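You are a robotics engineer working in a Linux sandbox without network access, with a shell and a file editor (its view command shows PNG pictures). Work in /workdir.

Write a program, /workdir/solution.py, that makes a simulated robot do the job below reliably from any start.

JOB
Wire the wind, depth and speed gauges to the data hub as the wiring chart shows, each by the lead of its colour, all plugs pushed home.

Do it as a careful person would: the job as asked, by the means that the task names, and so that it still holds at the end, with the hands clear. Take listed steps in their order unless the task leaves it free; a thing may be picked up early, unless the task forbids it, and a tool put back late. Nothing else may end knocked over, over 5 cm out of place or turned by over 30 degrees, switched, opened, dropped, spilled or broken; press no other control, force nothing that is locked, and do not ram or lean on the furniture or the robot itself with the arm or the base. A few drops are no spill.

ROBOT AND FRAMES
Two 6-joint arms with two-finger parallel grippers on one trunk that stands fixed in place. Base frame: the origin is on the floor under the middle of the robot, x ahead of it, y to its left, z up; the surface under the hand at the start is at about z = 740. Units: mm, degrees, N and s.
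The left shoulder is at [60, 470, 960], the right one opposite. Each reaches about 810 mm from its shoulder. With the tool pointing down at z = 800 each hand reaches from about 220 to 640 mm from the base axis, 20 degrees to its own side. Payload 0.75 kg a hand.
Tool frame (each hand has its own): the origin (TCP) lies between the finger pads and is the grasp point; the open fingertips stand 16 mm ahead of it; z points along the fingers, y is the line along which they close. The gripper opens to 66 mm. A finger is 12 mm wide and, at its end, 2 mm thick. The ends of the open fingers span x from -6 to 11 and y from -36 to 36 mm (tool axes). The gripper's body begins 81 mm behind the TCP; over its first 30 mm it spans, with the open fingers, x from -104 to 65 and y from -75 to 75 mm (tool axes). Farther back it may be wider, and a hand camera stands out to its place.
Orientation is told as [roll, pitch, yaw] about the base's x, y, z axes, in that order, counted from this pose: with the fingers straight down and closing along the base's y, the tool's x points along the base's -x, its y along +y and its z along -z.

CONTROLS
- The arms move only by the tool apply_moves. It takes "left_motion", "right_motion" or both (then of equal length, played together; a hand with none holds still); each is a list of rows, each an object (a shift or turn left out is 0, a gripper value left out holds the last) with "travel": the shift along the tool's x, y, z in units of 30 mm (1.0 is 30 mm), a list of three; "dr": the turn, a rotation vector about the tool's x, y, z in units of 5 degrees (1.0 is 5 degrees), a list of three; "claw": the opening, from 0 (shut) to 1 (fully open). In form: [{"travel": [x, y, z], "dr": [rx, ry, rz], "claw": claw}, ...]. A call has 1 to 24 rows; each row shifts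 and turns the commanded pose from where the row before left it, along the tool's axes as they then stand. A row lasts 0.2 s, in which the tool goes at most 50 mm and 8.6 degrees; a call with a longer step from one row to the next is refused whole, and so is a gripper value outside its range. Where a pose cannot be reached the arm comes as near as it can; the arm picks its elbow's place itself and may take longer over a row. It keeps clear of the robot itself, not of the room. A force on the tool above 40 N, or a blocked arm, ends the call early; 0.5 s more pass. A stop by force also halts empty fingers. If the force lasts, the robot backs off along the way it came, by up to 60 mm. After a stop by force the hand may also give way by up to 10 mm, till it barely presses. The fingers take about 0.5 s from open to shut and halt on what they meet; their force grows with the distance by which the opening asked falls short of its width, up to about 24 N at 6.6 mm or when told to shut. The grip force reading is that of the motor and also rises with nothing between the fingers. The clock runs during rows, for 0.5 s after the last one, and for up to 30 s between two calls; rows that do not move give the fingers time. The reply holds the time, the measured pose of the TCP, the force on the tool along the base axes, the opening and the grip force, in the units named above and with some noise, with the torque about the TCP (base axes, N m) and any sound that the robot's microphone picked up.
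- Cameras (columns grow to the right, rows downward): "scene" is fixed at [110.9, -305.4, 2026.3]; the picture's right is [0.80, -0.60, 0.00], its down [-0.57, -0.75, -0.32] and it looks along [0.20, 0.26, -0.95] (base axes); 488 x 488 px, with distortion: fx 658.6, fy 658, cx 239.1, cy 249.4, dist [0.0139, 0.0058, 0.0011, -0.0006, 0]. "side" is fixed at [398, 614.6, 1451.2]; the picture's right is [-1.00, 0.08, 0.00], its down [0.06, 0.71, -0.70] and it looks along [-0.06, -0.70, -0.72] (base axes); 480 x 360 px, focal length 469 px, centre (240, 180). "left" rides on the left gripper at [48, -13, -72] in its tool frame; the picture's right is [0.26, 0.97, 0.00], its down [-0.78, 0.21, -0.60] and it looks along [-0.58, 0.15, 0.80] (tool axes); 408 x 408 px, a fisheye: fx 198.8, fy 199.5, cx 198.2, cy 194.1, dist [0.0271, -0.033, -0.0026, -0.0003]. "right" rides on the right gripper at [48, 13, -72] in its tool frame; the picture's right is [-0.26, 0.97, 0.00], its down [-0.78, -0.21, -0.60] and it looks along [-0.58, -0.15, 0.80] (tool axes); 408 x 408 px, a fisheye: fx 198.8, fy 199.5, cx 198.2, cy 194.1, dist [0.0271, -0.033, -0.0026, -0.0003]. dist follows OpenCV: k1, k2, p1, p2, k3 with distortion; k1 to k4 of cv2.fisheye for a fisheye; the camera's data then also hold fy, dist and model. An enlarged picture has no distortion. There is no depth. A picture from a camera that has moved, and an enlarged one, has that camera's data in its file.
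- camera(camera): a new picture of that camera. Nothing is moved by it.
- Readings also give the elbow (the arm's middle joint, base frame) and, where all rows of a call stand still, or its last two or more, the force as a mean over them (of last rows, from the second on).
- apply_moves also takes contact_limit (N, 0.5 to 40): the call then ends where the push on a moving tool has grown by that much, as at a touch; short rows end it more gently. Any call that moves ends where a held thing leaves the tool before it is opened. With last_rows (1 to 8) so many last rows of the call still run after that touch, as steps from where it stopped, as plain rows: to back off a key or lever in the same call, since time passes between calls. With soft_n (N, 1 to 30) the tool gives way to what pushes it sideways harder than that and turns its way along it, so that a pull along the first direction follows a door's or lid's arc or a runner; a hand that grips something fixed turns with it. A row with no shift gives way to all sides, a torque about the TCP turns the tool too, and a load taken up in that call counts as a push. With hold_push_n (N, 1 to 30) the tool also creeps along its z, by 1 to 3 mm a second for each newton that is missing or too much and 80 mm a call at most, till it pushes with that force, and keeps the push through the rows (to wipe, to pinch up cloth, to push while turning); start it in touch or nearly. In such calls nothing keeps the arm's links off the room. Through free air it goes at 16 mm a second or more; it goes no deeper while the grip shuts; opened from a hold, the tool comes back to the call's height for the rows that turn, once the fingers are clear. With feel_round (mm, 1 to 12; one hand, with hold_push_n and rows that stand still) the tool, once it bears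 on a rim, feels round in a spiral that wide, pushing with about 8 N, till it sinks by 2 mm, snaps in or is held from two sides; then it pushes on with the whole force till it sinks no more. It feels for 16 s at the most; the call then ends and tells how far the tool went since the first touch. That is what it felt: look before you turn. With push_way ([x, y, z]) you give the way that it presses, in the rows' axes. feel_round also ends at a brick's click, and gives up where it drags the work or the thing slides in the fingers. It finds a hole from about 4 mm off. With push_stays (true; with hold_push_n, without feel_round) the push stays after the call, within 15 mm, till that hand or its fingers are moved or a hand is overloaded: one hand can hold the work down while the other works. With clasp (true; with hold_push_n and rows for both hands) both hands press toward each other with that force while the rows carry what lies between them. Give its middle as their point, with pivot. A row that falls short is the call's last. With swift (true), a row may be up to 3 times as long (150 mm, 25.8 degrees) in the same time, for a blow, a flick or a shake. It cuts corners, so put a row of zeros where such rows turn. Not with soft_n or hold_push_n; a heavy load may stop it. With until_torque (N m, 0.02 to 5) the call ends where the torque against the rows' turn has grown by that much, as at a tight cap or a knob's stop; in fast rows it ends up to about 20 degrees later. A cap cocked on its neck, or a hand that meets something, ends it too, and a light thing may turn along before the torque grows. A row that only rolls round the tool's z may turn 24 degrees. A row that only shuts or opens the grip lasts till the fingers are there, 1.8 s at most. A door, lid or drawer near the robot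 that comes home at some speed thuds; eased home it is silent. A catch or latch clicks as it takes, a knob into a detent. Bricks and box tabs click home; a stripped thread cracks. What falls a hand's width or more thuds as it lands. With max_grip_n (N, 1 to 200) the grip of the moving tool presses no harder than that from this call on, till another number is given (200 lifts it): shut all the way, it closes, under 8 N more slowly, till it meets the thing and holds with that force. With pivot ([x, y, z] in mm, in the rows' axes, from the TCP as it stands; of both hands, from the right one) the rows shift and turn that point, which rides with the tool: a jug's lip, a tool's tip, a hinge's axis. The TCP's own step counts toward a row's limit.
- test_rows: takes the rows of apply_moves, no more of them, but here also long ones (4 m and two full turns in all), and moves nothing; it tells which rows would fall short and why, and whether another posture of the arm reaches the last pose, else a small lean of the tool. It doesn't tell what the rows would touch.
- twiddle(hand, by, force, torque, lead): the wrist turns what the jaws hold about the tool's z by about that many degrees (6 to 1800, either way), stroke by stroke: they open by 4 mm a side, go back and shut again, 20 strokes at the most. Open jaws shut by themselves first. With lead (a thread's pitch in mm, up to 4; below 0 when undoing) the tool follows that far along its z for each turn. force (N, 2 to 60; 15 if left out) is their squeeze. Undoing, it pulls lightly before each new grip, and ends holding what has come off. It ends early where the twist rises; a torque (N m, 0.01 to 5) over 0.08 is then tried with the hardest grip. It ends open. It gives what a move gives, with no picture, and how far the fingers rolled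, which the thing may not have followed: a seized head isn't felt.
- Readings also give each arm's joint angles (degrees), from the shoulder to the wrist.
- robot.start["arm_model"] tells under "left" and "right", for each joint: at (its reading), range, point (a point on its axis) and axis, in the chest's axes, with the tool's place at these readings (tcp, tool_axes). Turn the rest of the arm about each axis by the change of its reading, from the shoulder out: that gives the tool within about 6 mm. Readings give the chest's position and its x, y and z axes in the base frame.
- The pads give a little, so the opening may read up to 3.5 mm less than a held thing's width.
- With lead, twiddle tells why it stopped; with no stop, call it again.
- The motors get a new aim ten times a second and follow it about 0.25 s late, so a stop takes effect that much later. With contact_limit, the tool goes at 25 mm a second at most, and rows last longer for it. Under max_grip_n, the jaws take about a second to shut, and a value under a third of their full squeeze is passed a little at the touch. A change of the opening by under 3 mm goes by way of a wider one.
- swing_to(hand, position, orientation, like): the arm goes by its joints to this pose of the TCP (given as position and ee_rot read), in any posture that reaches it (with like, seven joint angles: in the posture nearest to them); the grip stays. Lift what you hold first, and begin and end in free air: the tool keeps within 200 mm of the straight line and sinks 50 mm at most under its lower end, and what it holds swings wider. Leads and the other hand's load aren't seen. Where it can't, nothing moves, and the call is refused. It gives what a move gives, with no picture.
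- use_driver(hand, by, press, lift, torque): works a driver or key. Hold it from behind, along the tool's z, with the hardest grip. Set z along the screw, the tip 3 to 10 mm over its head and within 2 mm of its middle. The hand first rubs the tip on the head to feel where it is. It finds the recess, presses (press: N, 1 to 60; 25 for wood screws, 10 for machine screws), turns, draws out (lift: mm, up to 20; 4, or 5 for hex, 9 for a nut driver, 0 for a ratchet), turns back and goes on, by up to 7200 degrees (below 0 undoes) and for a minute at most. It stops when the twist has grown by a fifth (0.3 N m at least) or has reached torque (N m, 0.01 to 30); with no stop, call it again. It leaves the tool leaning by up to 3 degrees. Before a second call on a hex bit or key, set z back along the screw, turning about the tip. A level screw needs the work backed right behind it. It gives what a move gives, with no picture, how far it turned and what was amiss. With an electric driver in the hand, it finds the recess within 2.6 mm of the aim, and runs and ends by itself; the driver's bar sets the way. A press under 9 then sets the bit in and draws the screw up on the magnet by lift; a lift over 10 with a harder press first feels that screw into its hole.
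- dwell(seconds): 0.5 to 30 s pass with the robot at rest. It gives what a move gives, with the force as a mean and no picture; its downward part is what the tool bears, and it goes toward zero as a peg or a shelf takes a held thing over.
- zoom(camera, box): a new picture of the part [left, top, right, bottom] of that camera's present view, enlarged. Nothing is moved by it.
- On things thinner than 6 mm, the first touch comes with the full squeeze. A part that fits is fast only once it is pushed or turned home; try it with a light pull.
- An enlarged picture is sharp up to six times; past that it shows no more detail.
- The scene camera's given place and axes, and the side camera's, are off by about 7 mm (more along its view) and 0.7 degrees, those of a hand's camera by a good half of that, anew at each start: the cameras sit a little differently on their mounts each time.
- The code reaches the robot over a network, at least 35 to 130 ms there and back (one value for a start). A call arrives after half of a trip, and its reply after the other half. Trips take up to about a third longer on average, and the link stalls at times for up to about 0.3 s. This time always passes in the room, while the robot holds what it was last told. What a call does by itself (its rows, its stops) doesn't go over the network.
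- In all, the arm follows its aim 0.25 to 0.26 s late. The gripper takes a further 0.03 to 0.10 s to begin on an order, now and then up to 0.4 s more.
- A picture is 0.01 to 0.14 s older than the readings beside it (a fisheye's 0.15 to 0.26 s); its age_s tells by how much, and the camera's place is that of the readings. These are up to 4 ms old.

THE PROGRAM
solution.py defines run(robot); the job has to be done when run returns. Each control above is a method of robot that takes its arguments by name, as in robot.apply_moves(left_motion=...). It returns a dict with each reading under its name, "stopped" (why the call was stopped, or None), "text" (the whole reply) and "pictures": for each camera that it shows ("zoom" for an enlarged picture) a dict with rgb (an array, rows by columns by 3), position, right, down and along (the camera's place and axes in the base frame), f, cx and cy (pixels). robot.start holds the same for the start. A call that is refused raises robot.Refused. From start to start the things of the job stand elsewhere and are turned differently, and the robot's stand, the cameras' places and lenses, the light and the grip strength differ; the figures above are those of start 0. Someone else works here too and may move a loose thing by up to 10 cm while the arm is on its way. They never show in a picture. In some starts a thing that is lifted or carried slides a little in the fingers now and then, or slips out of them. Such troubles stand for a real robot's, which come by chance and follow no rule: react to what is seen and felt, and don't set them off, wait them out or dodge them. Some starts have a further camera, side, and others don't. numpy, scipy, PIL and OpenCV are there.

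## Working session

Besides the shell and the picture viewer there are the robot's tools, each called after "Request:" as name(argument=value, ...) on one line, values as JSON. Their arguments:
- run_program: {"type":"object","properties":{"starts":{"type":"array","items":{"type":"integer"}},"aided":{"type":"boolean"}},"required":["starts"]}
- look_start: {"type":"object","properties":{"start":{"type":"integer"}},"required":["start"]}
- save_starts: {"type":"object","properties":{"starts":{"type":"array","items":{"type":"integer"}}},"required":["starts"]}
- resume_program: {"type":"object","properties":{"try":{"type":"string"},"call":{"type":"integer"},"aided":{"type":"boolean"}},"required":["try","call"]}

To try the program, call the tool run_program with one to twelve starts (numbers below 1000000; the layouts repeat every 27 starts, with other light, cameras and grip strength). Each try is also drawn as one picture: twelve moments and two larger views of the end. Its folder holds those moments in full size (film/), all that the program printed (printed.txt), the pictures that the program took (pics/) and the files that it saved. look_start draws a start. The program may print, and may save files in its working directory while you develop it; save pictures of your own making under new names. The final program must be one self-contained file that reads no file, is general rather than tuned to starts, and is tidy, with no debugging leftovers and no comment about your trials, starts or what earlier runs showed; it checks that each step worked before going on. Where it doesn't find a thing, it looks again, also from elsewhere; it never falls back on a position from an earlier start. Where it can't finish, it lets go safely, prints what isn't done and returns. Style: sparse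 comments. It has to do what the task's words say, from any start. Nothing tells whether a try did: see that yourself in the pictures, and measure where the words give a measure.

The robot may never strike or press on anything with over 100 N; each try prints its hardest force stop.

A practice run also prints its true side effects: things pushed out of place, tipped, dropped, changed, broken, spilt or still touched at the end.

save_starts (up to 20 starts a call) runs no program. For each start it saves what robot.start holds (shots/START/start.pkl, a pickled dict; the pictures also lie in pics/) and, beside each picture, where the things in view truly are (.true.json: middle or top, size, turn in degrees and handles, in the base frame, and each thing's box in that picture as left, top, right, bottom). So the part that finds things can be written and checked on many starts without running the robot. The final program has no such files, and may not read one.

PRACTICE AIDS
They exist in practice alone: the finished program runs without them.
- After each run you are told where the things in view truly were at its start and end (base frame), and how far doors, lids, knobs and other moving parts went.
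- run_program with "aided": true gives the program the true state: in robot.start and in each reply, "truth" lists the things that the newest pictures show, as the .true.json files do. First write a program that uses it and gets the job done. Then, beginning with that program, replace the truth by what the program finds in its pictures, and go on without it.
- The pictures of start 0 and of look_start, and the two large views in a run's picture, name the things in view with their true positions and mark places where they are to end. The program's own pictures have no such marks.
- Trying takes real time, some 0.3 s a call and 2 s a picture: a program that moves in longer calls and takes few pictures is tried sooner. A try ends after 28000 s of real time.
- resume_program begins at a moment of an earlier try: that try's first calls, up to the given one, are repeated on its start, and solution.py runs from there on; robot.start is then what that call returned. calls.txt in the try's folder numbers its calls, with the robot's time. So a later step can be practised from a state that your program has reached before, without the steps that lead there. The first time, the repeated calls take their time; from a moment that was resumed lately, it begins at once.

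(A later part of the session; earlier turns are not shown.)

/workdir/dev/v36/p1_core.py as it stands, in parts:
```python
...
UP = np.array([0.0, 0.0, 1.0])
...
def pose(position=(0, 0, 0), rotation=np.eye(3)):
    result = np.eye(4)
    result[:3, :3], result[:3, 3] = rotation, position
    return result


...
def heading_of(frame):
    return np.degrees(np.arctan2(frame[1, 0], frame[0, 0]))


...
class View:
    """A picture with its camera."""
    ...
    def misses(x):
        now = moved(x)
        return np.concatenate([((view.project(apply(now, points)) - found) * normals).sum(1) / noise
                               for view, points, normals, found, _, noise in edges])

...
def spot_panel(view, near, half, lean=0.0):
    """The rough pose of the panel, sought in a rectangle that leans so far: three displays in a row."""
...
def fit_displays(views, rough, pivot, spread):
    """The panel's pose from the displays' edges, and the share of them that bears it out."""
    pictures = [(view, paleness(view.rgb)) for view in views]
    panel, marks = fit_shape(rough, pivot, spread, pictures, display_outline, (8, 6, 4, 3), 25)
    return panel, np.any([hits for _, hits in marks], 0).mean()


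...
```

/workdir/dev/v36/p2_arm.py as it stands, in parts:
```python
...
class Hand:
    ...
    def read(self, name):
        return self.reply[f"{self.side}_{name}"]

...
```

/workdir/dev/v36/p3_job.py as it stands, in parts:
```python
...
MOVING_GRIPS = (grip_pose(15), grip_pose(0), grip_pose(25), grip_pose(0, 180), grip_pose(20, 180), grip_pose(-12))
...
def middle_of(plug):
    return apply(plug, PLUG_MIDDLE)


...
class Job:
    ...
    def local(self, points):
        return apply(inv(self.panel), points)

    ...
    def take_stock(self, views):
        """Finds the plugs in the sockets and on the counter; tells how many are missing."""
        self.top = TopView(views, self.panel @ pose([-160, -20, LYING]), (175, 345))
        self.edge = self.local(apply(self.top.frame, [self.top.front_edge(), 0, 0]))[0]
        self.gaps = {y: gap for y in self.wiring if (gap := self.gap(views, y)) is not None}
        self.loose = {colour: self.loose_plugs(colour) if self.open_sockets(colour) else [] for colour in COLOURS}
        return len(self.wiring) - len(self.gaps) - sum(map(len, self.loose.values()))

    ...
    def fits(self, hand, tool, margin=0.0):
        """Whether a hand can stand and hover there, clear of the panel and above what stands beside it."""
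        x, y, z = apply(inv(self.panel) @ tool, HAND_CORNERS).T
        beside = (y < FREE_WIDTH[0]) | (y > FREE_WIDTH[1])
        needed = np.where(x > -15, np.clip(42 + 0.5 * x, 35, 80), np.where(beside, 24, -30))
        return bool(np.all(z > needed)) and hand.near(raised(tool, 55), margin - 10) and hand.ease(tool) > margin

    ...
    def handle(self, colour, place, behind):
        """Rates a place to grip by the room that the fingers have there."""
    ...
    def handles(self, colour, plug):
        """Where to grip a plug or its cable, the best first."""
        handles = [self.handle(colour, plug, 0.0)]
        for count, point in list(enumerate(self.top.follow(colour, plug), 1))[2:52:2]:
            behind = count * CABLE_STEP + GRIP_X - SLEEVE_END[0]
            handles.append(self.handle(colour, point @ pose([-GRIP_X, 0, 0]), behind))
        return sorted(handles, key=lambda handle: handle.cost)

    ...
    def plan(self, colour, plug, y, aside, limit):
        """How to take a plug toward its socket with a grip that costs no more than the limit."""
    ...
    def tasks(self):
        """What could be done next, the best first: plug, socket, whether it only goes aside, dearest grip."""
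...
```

View /workdir/tmp/t53.png

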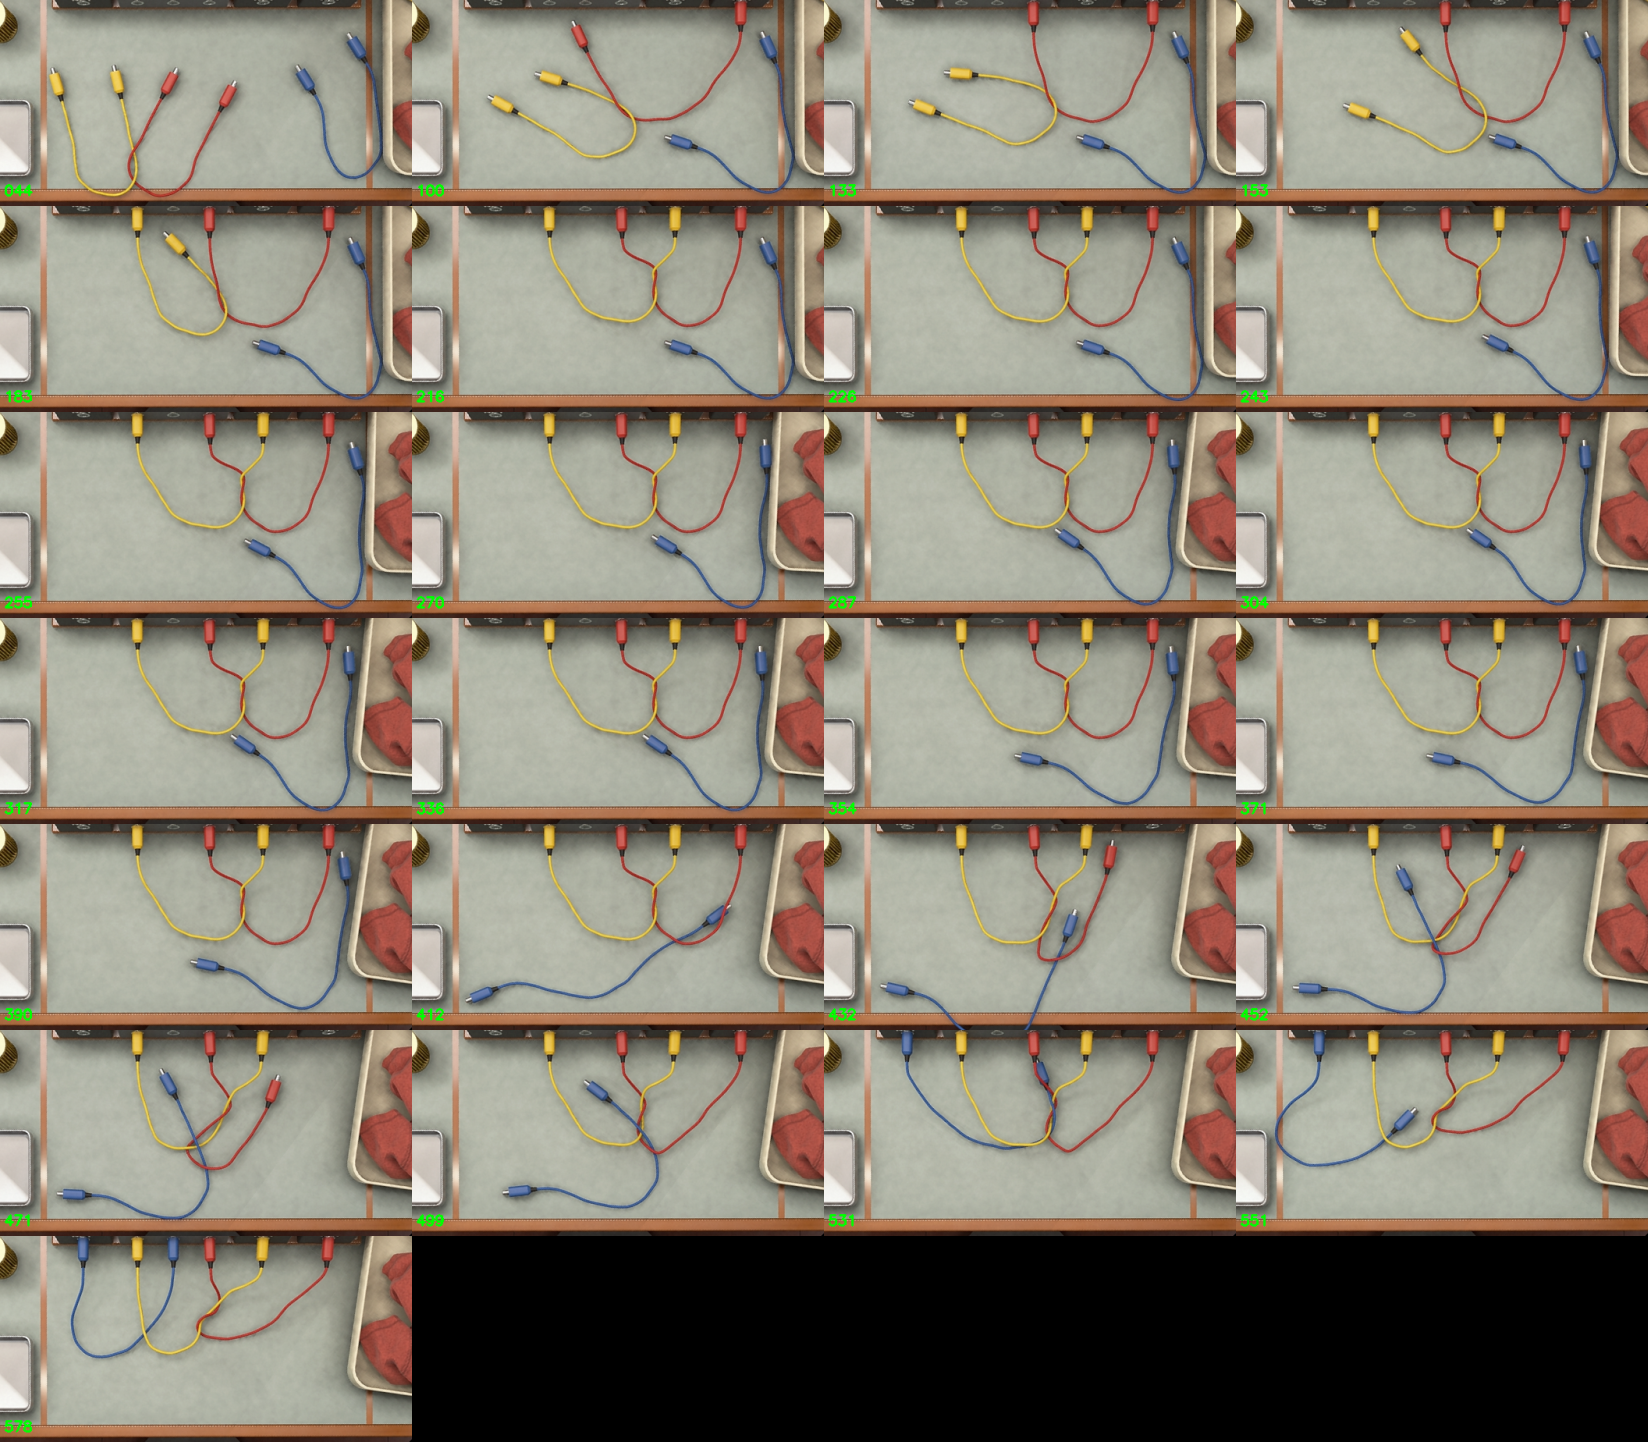

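View /workdir/tmp/t54.png

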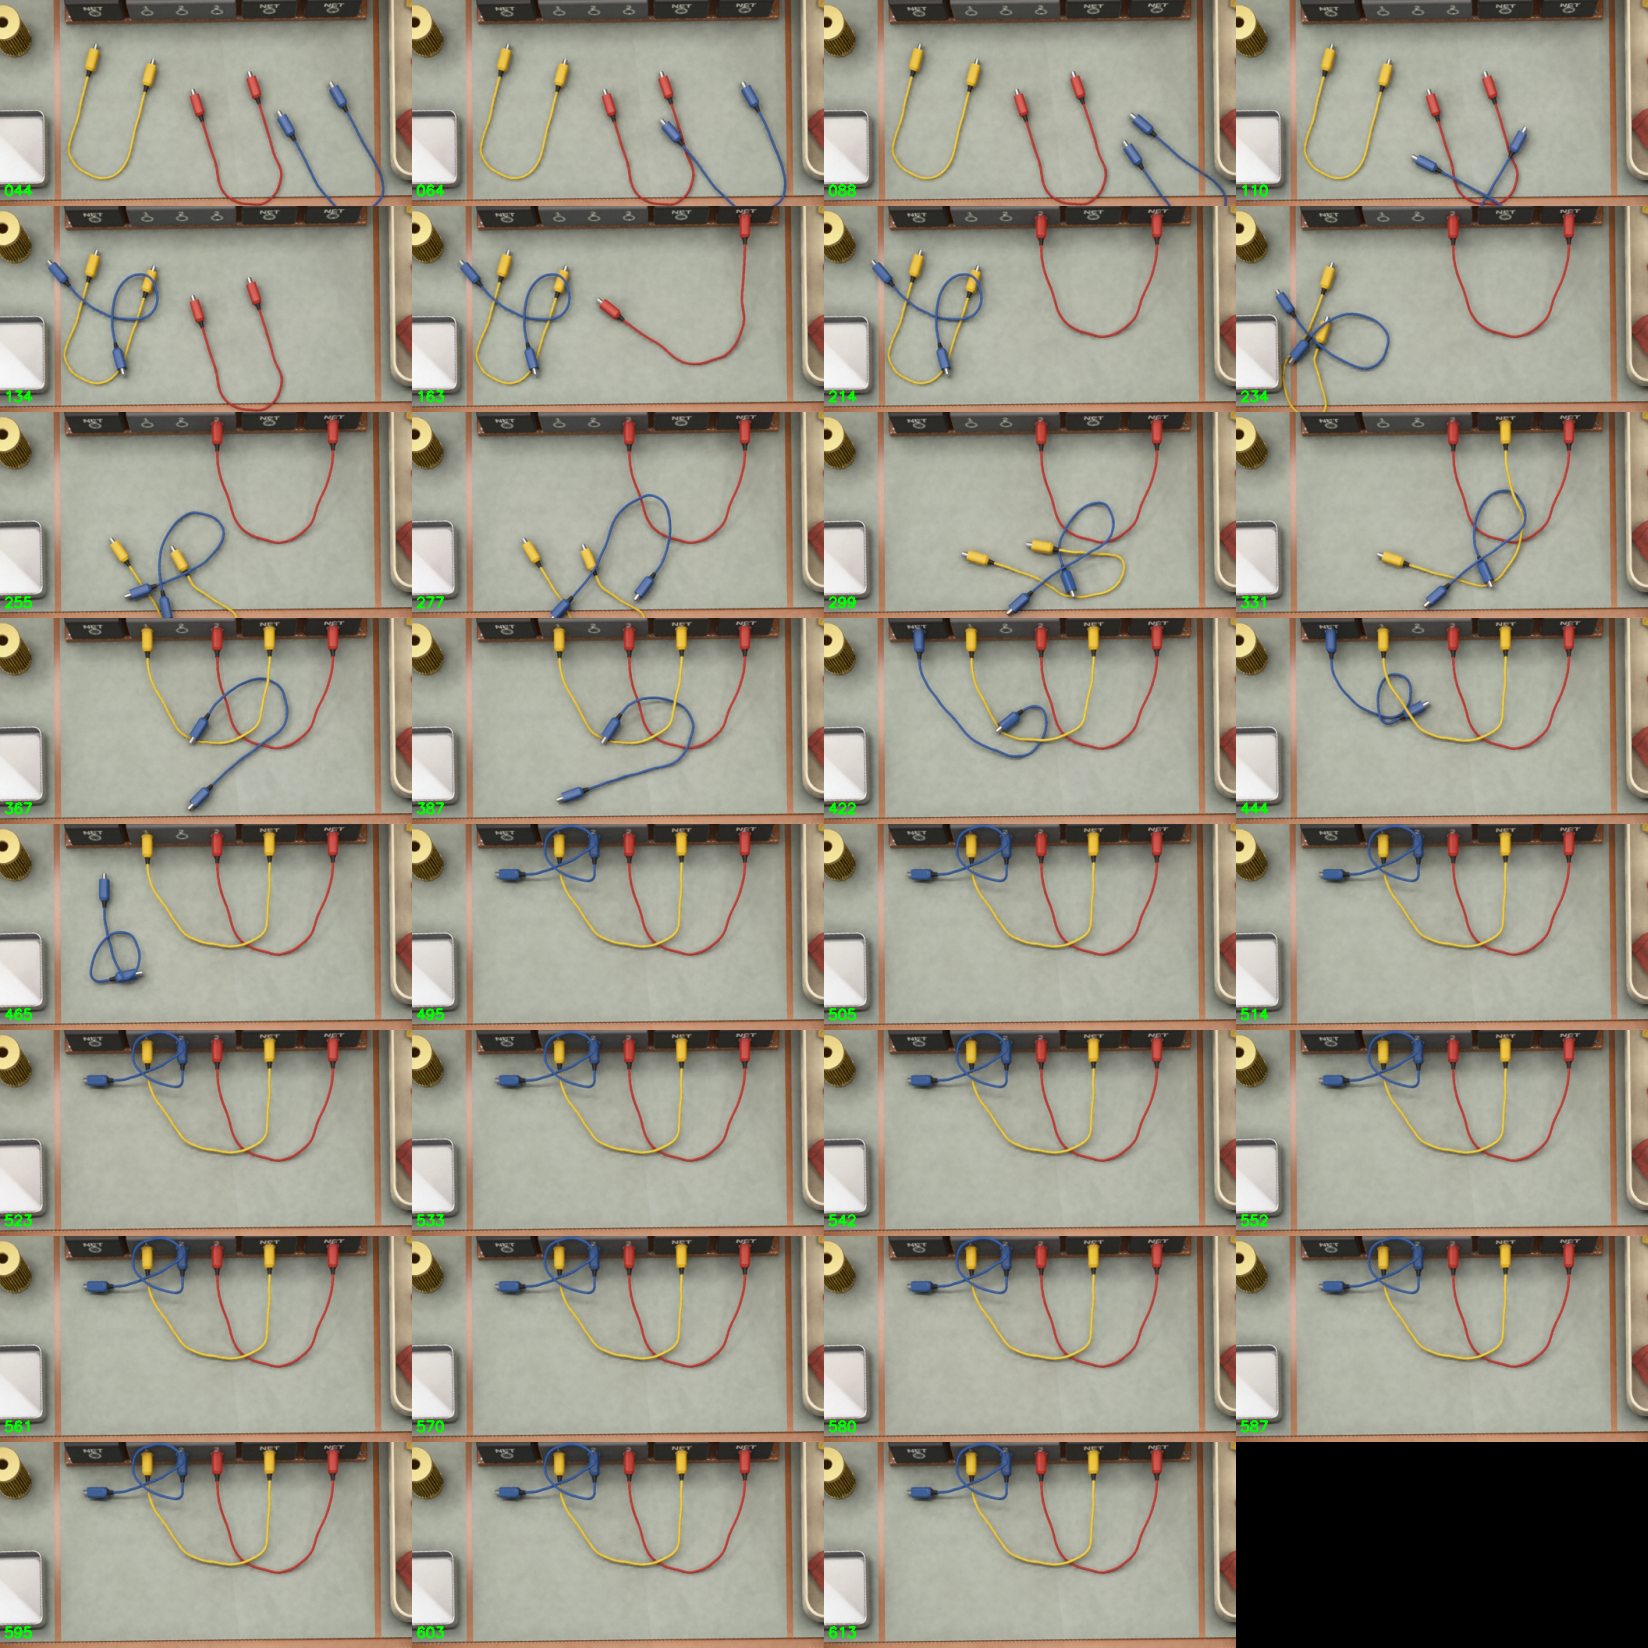

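```bash
cd /workdir && cat > dev/state.py <<'E'
"""Offline Job on a run's saved survey pictures."""
import sys, glob, json, pickle, numpy as np, cv2
np.set_printoptions(suppress=True, precision=1, linewidth=200)
src=''.join(open(f'/workdir/dev/{p}.py').read() for p in ('p1_core','p2_arm','p3_job'))
ns={'__name__':'s'}; exec(src, ns); globals().update(ns)
W={55.0:"yellow",-137.5:"yellow",0.0:"blue",137.5:"blue",-55.0:"red",-237.5:"red"}
def load(run,n):
    f=glob.glob(f'/workdir/runs/{run}/pics/{n:03d}*zoom*.json')[0]
    d=json.load(open(f)); d['rgb']=cv2.imread(f[:-5]+'.png')[...,::-1].copy(); return d
def job(run,n,hy=52,order=('red','yellow','blue'),start='039_start1027'):
    class R: pass
    r=R(); r.start=pickle.load(open(f'/workdir/runs/{start}/start.pkl','rb'))
    j=Job(r); ds=[load(run,n),load(run,n+1)]; views=[View(d) for d in ds]
    rough=pose([525,hy,782])
    rough=spot_panel(View(json.load(open(f'/workdir/runs/{run}/pics/000_scene.json'))|{'rgb':cv2.imread(f'/workdir/runs/{run}/pics/000_scene.png')[...,::-1].copy()}),rough,(30,30)) if 0 else rough
    best=max((fit_displays(views,rough@pose([dx,dy,0]),rough@pose([40,-50,50]),[10,10,12,.01,.01,3]) for dx in(-14,0,14) for dy in(-14,0,14)),key=lambda r:r[1])
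    j.camera_shift=pose((782-best[0][2,3])*UP); j.panel=j.camera_shift@best[0]
    j.wiring=W; j.order=order; j.take_stock([View(d,j.camera_shift) for d in ds]); j.snapped={y:9 for y in j.gaps}
    return j
def rel(j,T): return "({:.0f},{:.0f} h{:.0f})".format(*j.local(middle_of(T))[:2],heading_of(T))
def gname(g): return f"p{np.degrees(np.arcsin(np.hypot(g[0,2],g[1,2]))):.0f}{'f' if g[0,0]>0 else ''}"
def show(j,p):
    return None if p is None else f"{p.hand.side} {gname(p.grip)} behind {p.handle.behind:.0f} at {rel(j,p.handle.pose)} cost {p.handle.cost:.0f} -> {None if p.place is None else rel(j,p.place)}"
def nxt(j):
    for c,p,y,a,l in j.tasks():
        if pl:=j.plan(c,p,y,a,l): return c,pl,a
E
cat > tmp/a.py <<'E'
exec(open('/workdir/dev/state.py').read())
for run,n in (('045_start1053',216),('045_start1054',495)):
    j=job(run,n); print(run,j.panel[:3,3],{c:[rel(j,p) for p in ps] for c,ps in j.loose.items()},list(j.gaps))
    plug=min(j.loose['blue'],key=lambda p:j.local(middle_of(p))[1])
    for h in j.handles('blue',plug)[:40]:
        if h.behind<75: print('  ',f"{h.behind:.0f} {rel(j,h.pose)} cost {h.cost:.0f}",[(hd.side[0],gname(g)) for hd in j.hands for g in MOVING_GRIPS if j.fits(hd,h.pose@g)])
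    for k in range(13 if n>400 else 4):
        r=nxt(j)
        if not r: print('none'); break
        print(r[0],show(j,r[1]),r[2]); j.misses.append((r[1].hand,r[1].handle.pose))
E
python3 tmp/a.py
```

```text
045_start1053 [522.1  53.6 782. ] {'red': [], 'yellow': [], 'blue': ['(-62,-291 h23)', '(-211,-152 h68)']} [55.0, -137.5, -55.0, -237.5]
   0 (-62,-291 h23) cost 0 []
   41 (-101,-306 h17) cost 35 [('r', 'p0')]
   51 (-110,-309 h11) cost 36 [('r', 'p0')]
   61 (-120,-310 h5) cost 37 [('r', 'p15'), ('r', 'p0')]
   71 (-130,-310 h5) cost 39 [('r', 'p15'), ('r', 'p0')]
blue right p0 behind 41 at (-101,-306 h17) cost 35 -> (-168,-250 h-21) False
blue right p0 behind 91 at (-150,-312 h5) cost 41 -> (-215,-232 h-21) False
blue right p0 behind 141 at (-199,-321 h11) cost 47 -> (-261,-214 h-21) False
blue right p0 behind 191 at (-248,-326 h-7) cost 53 -> (-275,-139 h-35) False
045_start1054 [511.4  38.4 782. ] {'red': [], 'yellow': [], 'blue': ['(-46,140 h91)']} [55.0, -137.5, 0.0, -55.0, -237.5]
   0 (-46,140 h91) cost 0 [('l', 'p0'), ('l', 'p0f')]
   41 (-45,99 h103) cost 35 []
   51 (-42,89 h109) cost 36 []
   61 (-39,80 h109) cost 287 []
   71 (-36,71 h115) cost 309 [('l', 'p12')]
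blue left p0 behind 0 at (-46,140 h91) cost 0 -> (-90,200 h91) False
blue left p0 behind 0 at (-46,140 h91) cost 0 -> (-90,200 h91) False
blue left p0 behind 0 at (-46,140 h91) cost 0 -> (-90,200 h91) False
blue left p0 behind 0 at (-46,140 h91) cost 0 -> (-90,200 h91) False
blue left p0 behind 0 at (-46,140 h91) cost 0 -> (-90,200 h91) False
blue left p0 behind 0 at (-46,140 h91) cost 0 -> (-90,200 h91) False
blue left p0 behind 0 at (-46,140 h91) cost 0 -> (-90,200 h91) False
blue left p0 behind 0 at (-46,140 h91) cost 0 -> (-90,200 h91) False
blue left p0 behind 0 at (-46,140 h91) cost 0 -> (-90,200 h91) False
blue left p20f behind 151 at (2,1 h151) cost 298 -> (-201,-32 h49) False
blue left p20f behind 151 at (2,1 h151) cost 298 -> (-201,-32 h49) False
blue left p20f behind 151 at (2,1 h151) cost 298 -> (-201,-32 h49) False
blue left p12 behind 71 at (-36,71 h115) cost 309 -> (-162,31 h44) False
```

```bash
cd /workdir && ls && ls dev && wc -l dev/p*.py solution.py && cat dev/state.py && cat tmp/a.py
```

```text
dbg
dev
pics
runs
shots
solution.py
start0
tmp
ba.py
ba2.py
base.py
brief.sh
build.py
e1.py
e2.py
e3.py
e4.py
e5.py
ed.py
fake.py
faults.py
final_a.py
final_b.py
geo.py
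kin.py
lcw.py
load.py
old_p3.py
p1_core.py
p2_arm.py
p3_job.py
plot.py
plugfit.py
replay.py
resume.py
resume2.py
risk.py
sheet.py
short.py
state.py
t_stop.py
tops.py
v15
v26
v28
v29
v31
v32
v33
v34
v35
v36
view.py
wrap.py
wrap2.py
x1.py
x2.py
   608 dev/p1_core.py
   300 dev/p2_arm.py
   705 dev/p3_job.py
    13 dev/plot.py
    65 dev/plugfit.py
  1613 solution.py
  3304 total
"""Offline Job on a run's saved survey pictures."""
import sys, glob, json, pickle, numpy as np, cv2
np.set_printoptions(suppress=True, precision=1, linewidth=200)
src=''.join(open(f'/workdir/dev/{p}.py').read() for p in ('p1_core','p2_arm','p3_job'))
ns={'__name__':'s'}; exec(src, ns); globals().update(ns)
W={55.0:"yellow",-137.5:"yellow",0.0:"blue",137.5:"blue",-55.0:"red",-237.5:"red"}
def load(run,n):
    f=glob.glob(f'/workdir/runs/{run}/pics/{n:03d}*zoom*.json')[0]
    d=json.load(open(f)); d['rgb']=cv2.imread(f[:-5]+'.png')[...,::-1].copy(); return d
def job(run,n,hy=52,order=('red','yellow','blue'),start='039_start1027'):
    class R: pass
    r=R(); r.start=pickle.load(open(f'/workdir/runs/{start}/start.pkl','rb'))
    j=Job(r); ds=[load(run,n),load(run,n+1)]; views=[View(d) for d in ds]
    rough=pose([525,hy,782])
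    rough=spot_panel(View(json.load(open(f'/workdir/runs/{run}/pics/000_scene.json'))|{'rgb':cv2.imread(f'/workdir/runs/{run}/pics/000_scene.png')[...,::-1].copy()}),rough,(30,30)) if 0 else rough
    best=max((fit_displays(views,rough@pose([dx,dy,0]),rough@pose([40,-50,50]),[10,10,12,.01,.01,3]) for dx in(-14,0,14) for dy in(-14,0,14)),key=lambda r:r[1])
    j.camera_shift=pose((782-best[0][2,3])*UP); j.panel=j.camera_shift@best[0]
    j.wiring=W; j.order=order; j.take_stock([View(d,j.camera_shift) for d in ds]); j.snapped={y:9 for y in j.gaps}
    return j
def rel(j,T): return "({:.0f},{:.0f} h{:.0f})".format(*j.local(middle_of(T))[:2],heading_of(T))
def gname(g): return f"p{np.degrees(np.arcsin(np.hypot(g[0,2],g[1,2]))):.0f}{'f' if g[0,0]>0 else ''}"
def show(j,p):
    return None if p is None else f"{p.hand.side} {gname(p.grip)} behind {p.handle.behind:.0f} at {rel(j,p.handle.pose)} cost {p.handle.cost:.0f} -> {None if p.place is None else rel(j,p.place)}"
def nxt(j):
    for c,p,y,a,l in j.tasks():
        if pl:=j.plan(c,p,y,a,l): return c,pl,a
exec(open('/workdir/dev/state.py').read())
for run,n in (('045_start1053',216),('045_start1054',495)):
    j=job(run,n); print(run,j.panel[:3,3],{c:[rel(j,p) for p in ps] for c,ps in j.loose.items()},list(j.gaps))
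    plug=min(j.loose['blue'],key=lambda p:j.local(middle_of(p))[1])
    for h in j.handles('blue',plug)[:40]:
        if h.behind<75: print('  ',f"{h.behind:.0f} {rel(j,h.pose)} cost {h.cost:.0f}",[(hd.side[0],gname(g)) for hd in j.hands for g in MOVING_GRIPS if j.fits(hd,h.pose@g)])
    for k in range(13 if n>400 else 4):
        r=nxt(j)
        if not r: print('none'); break
        print(r[0],show(j,r[1]),r[2]); j.misses.append((r[1].hand,r[1].handle.pose))
```

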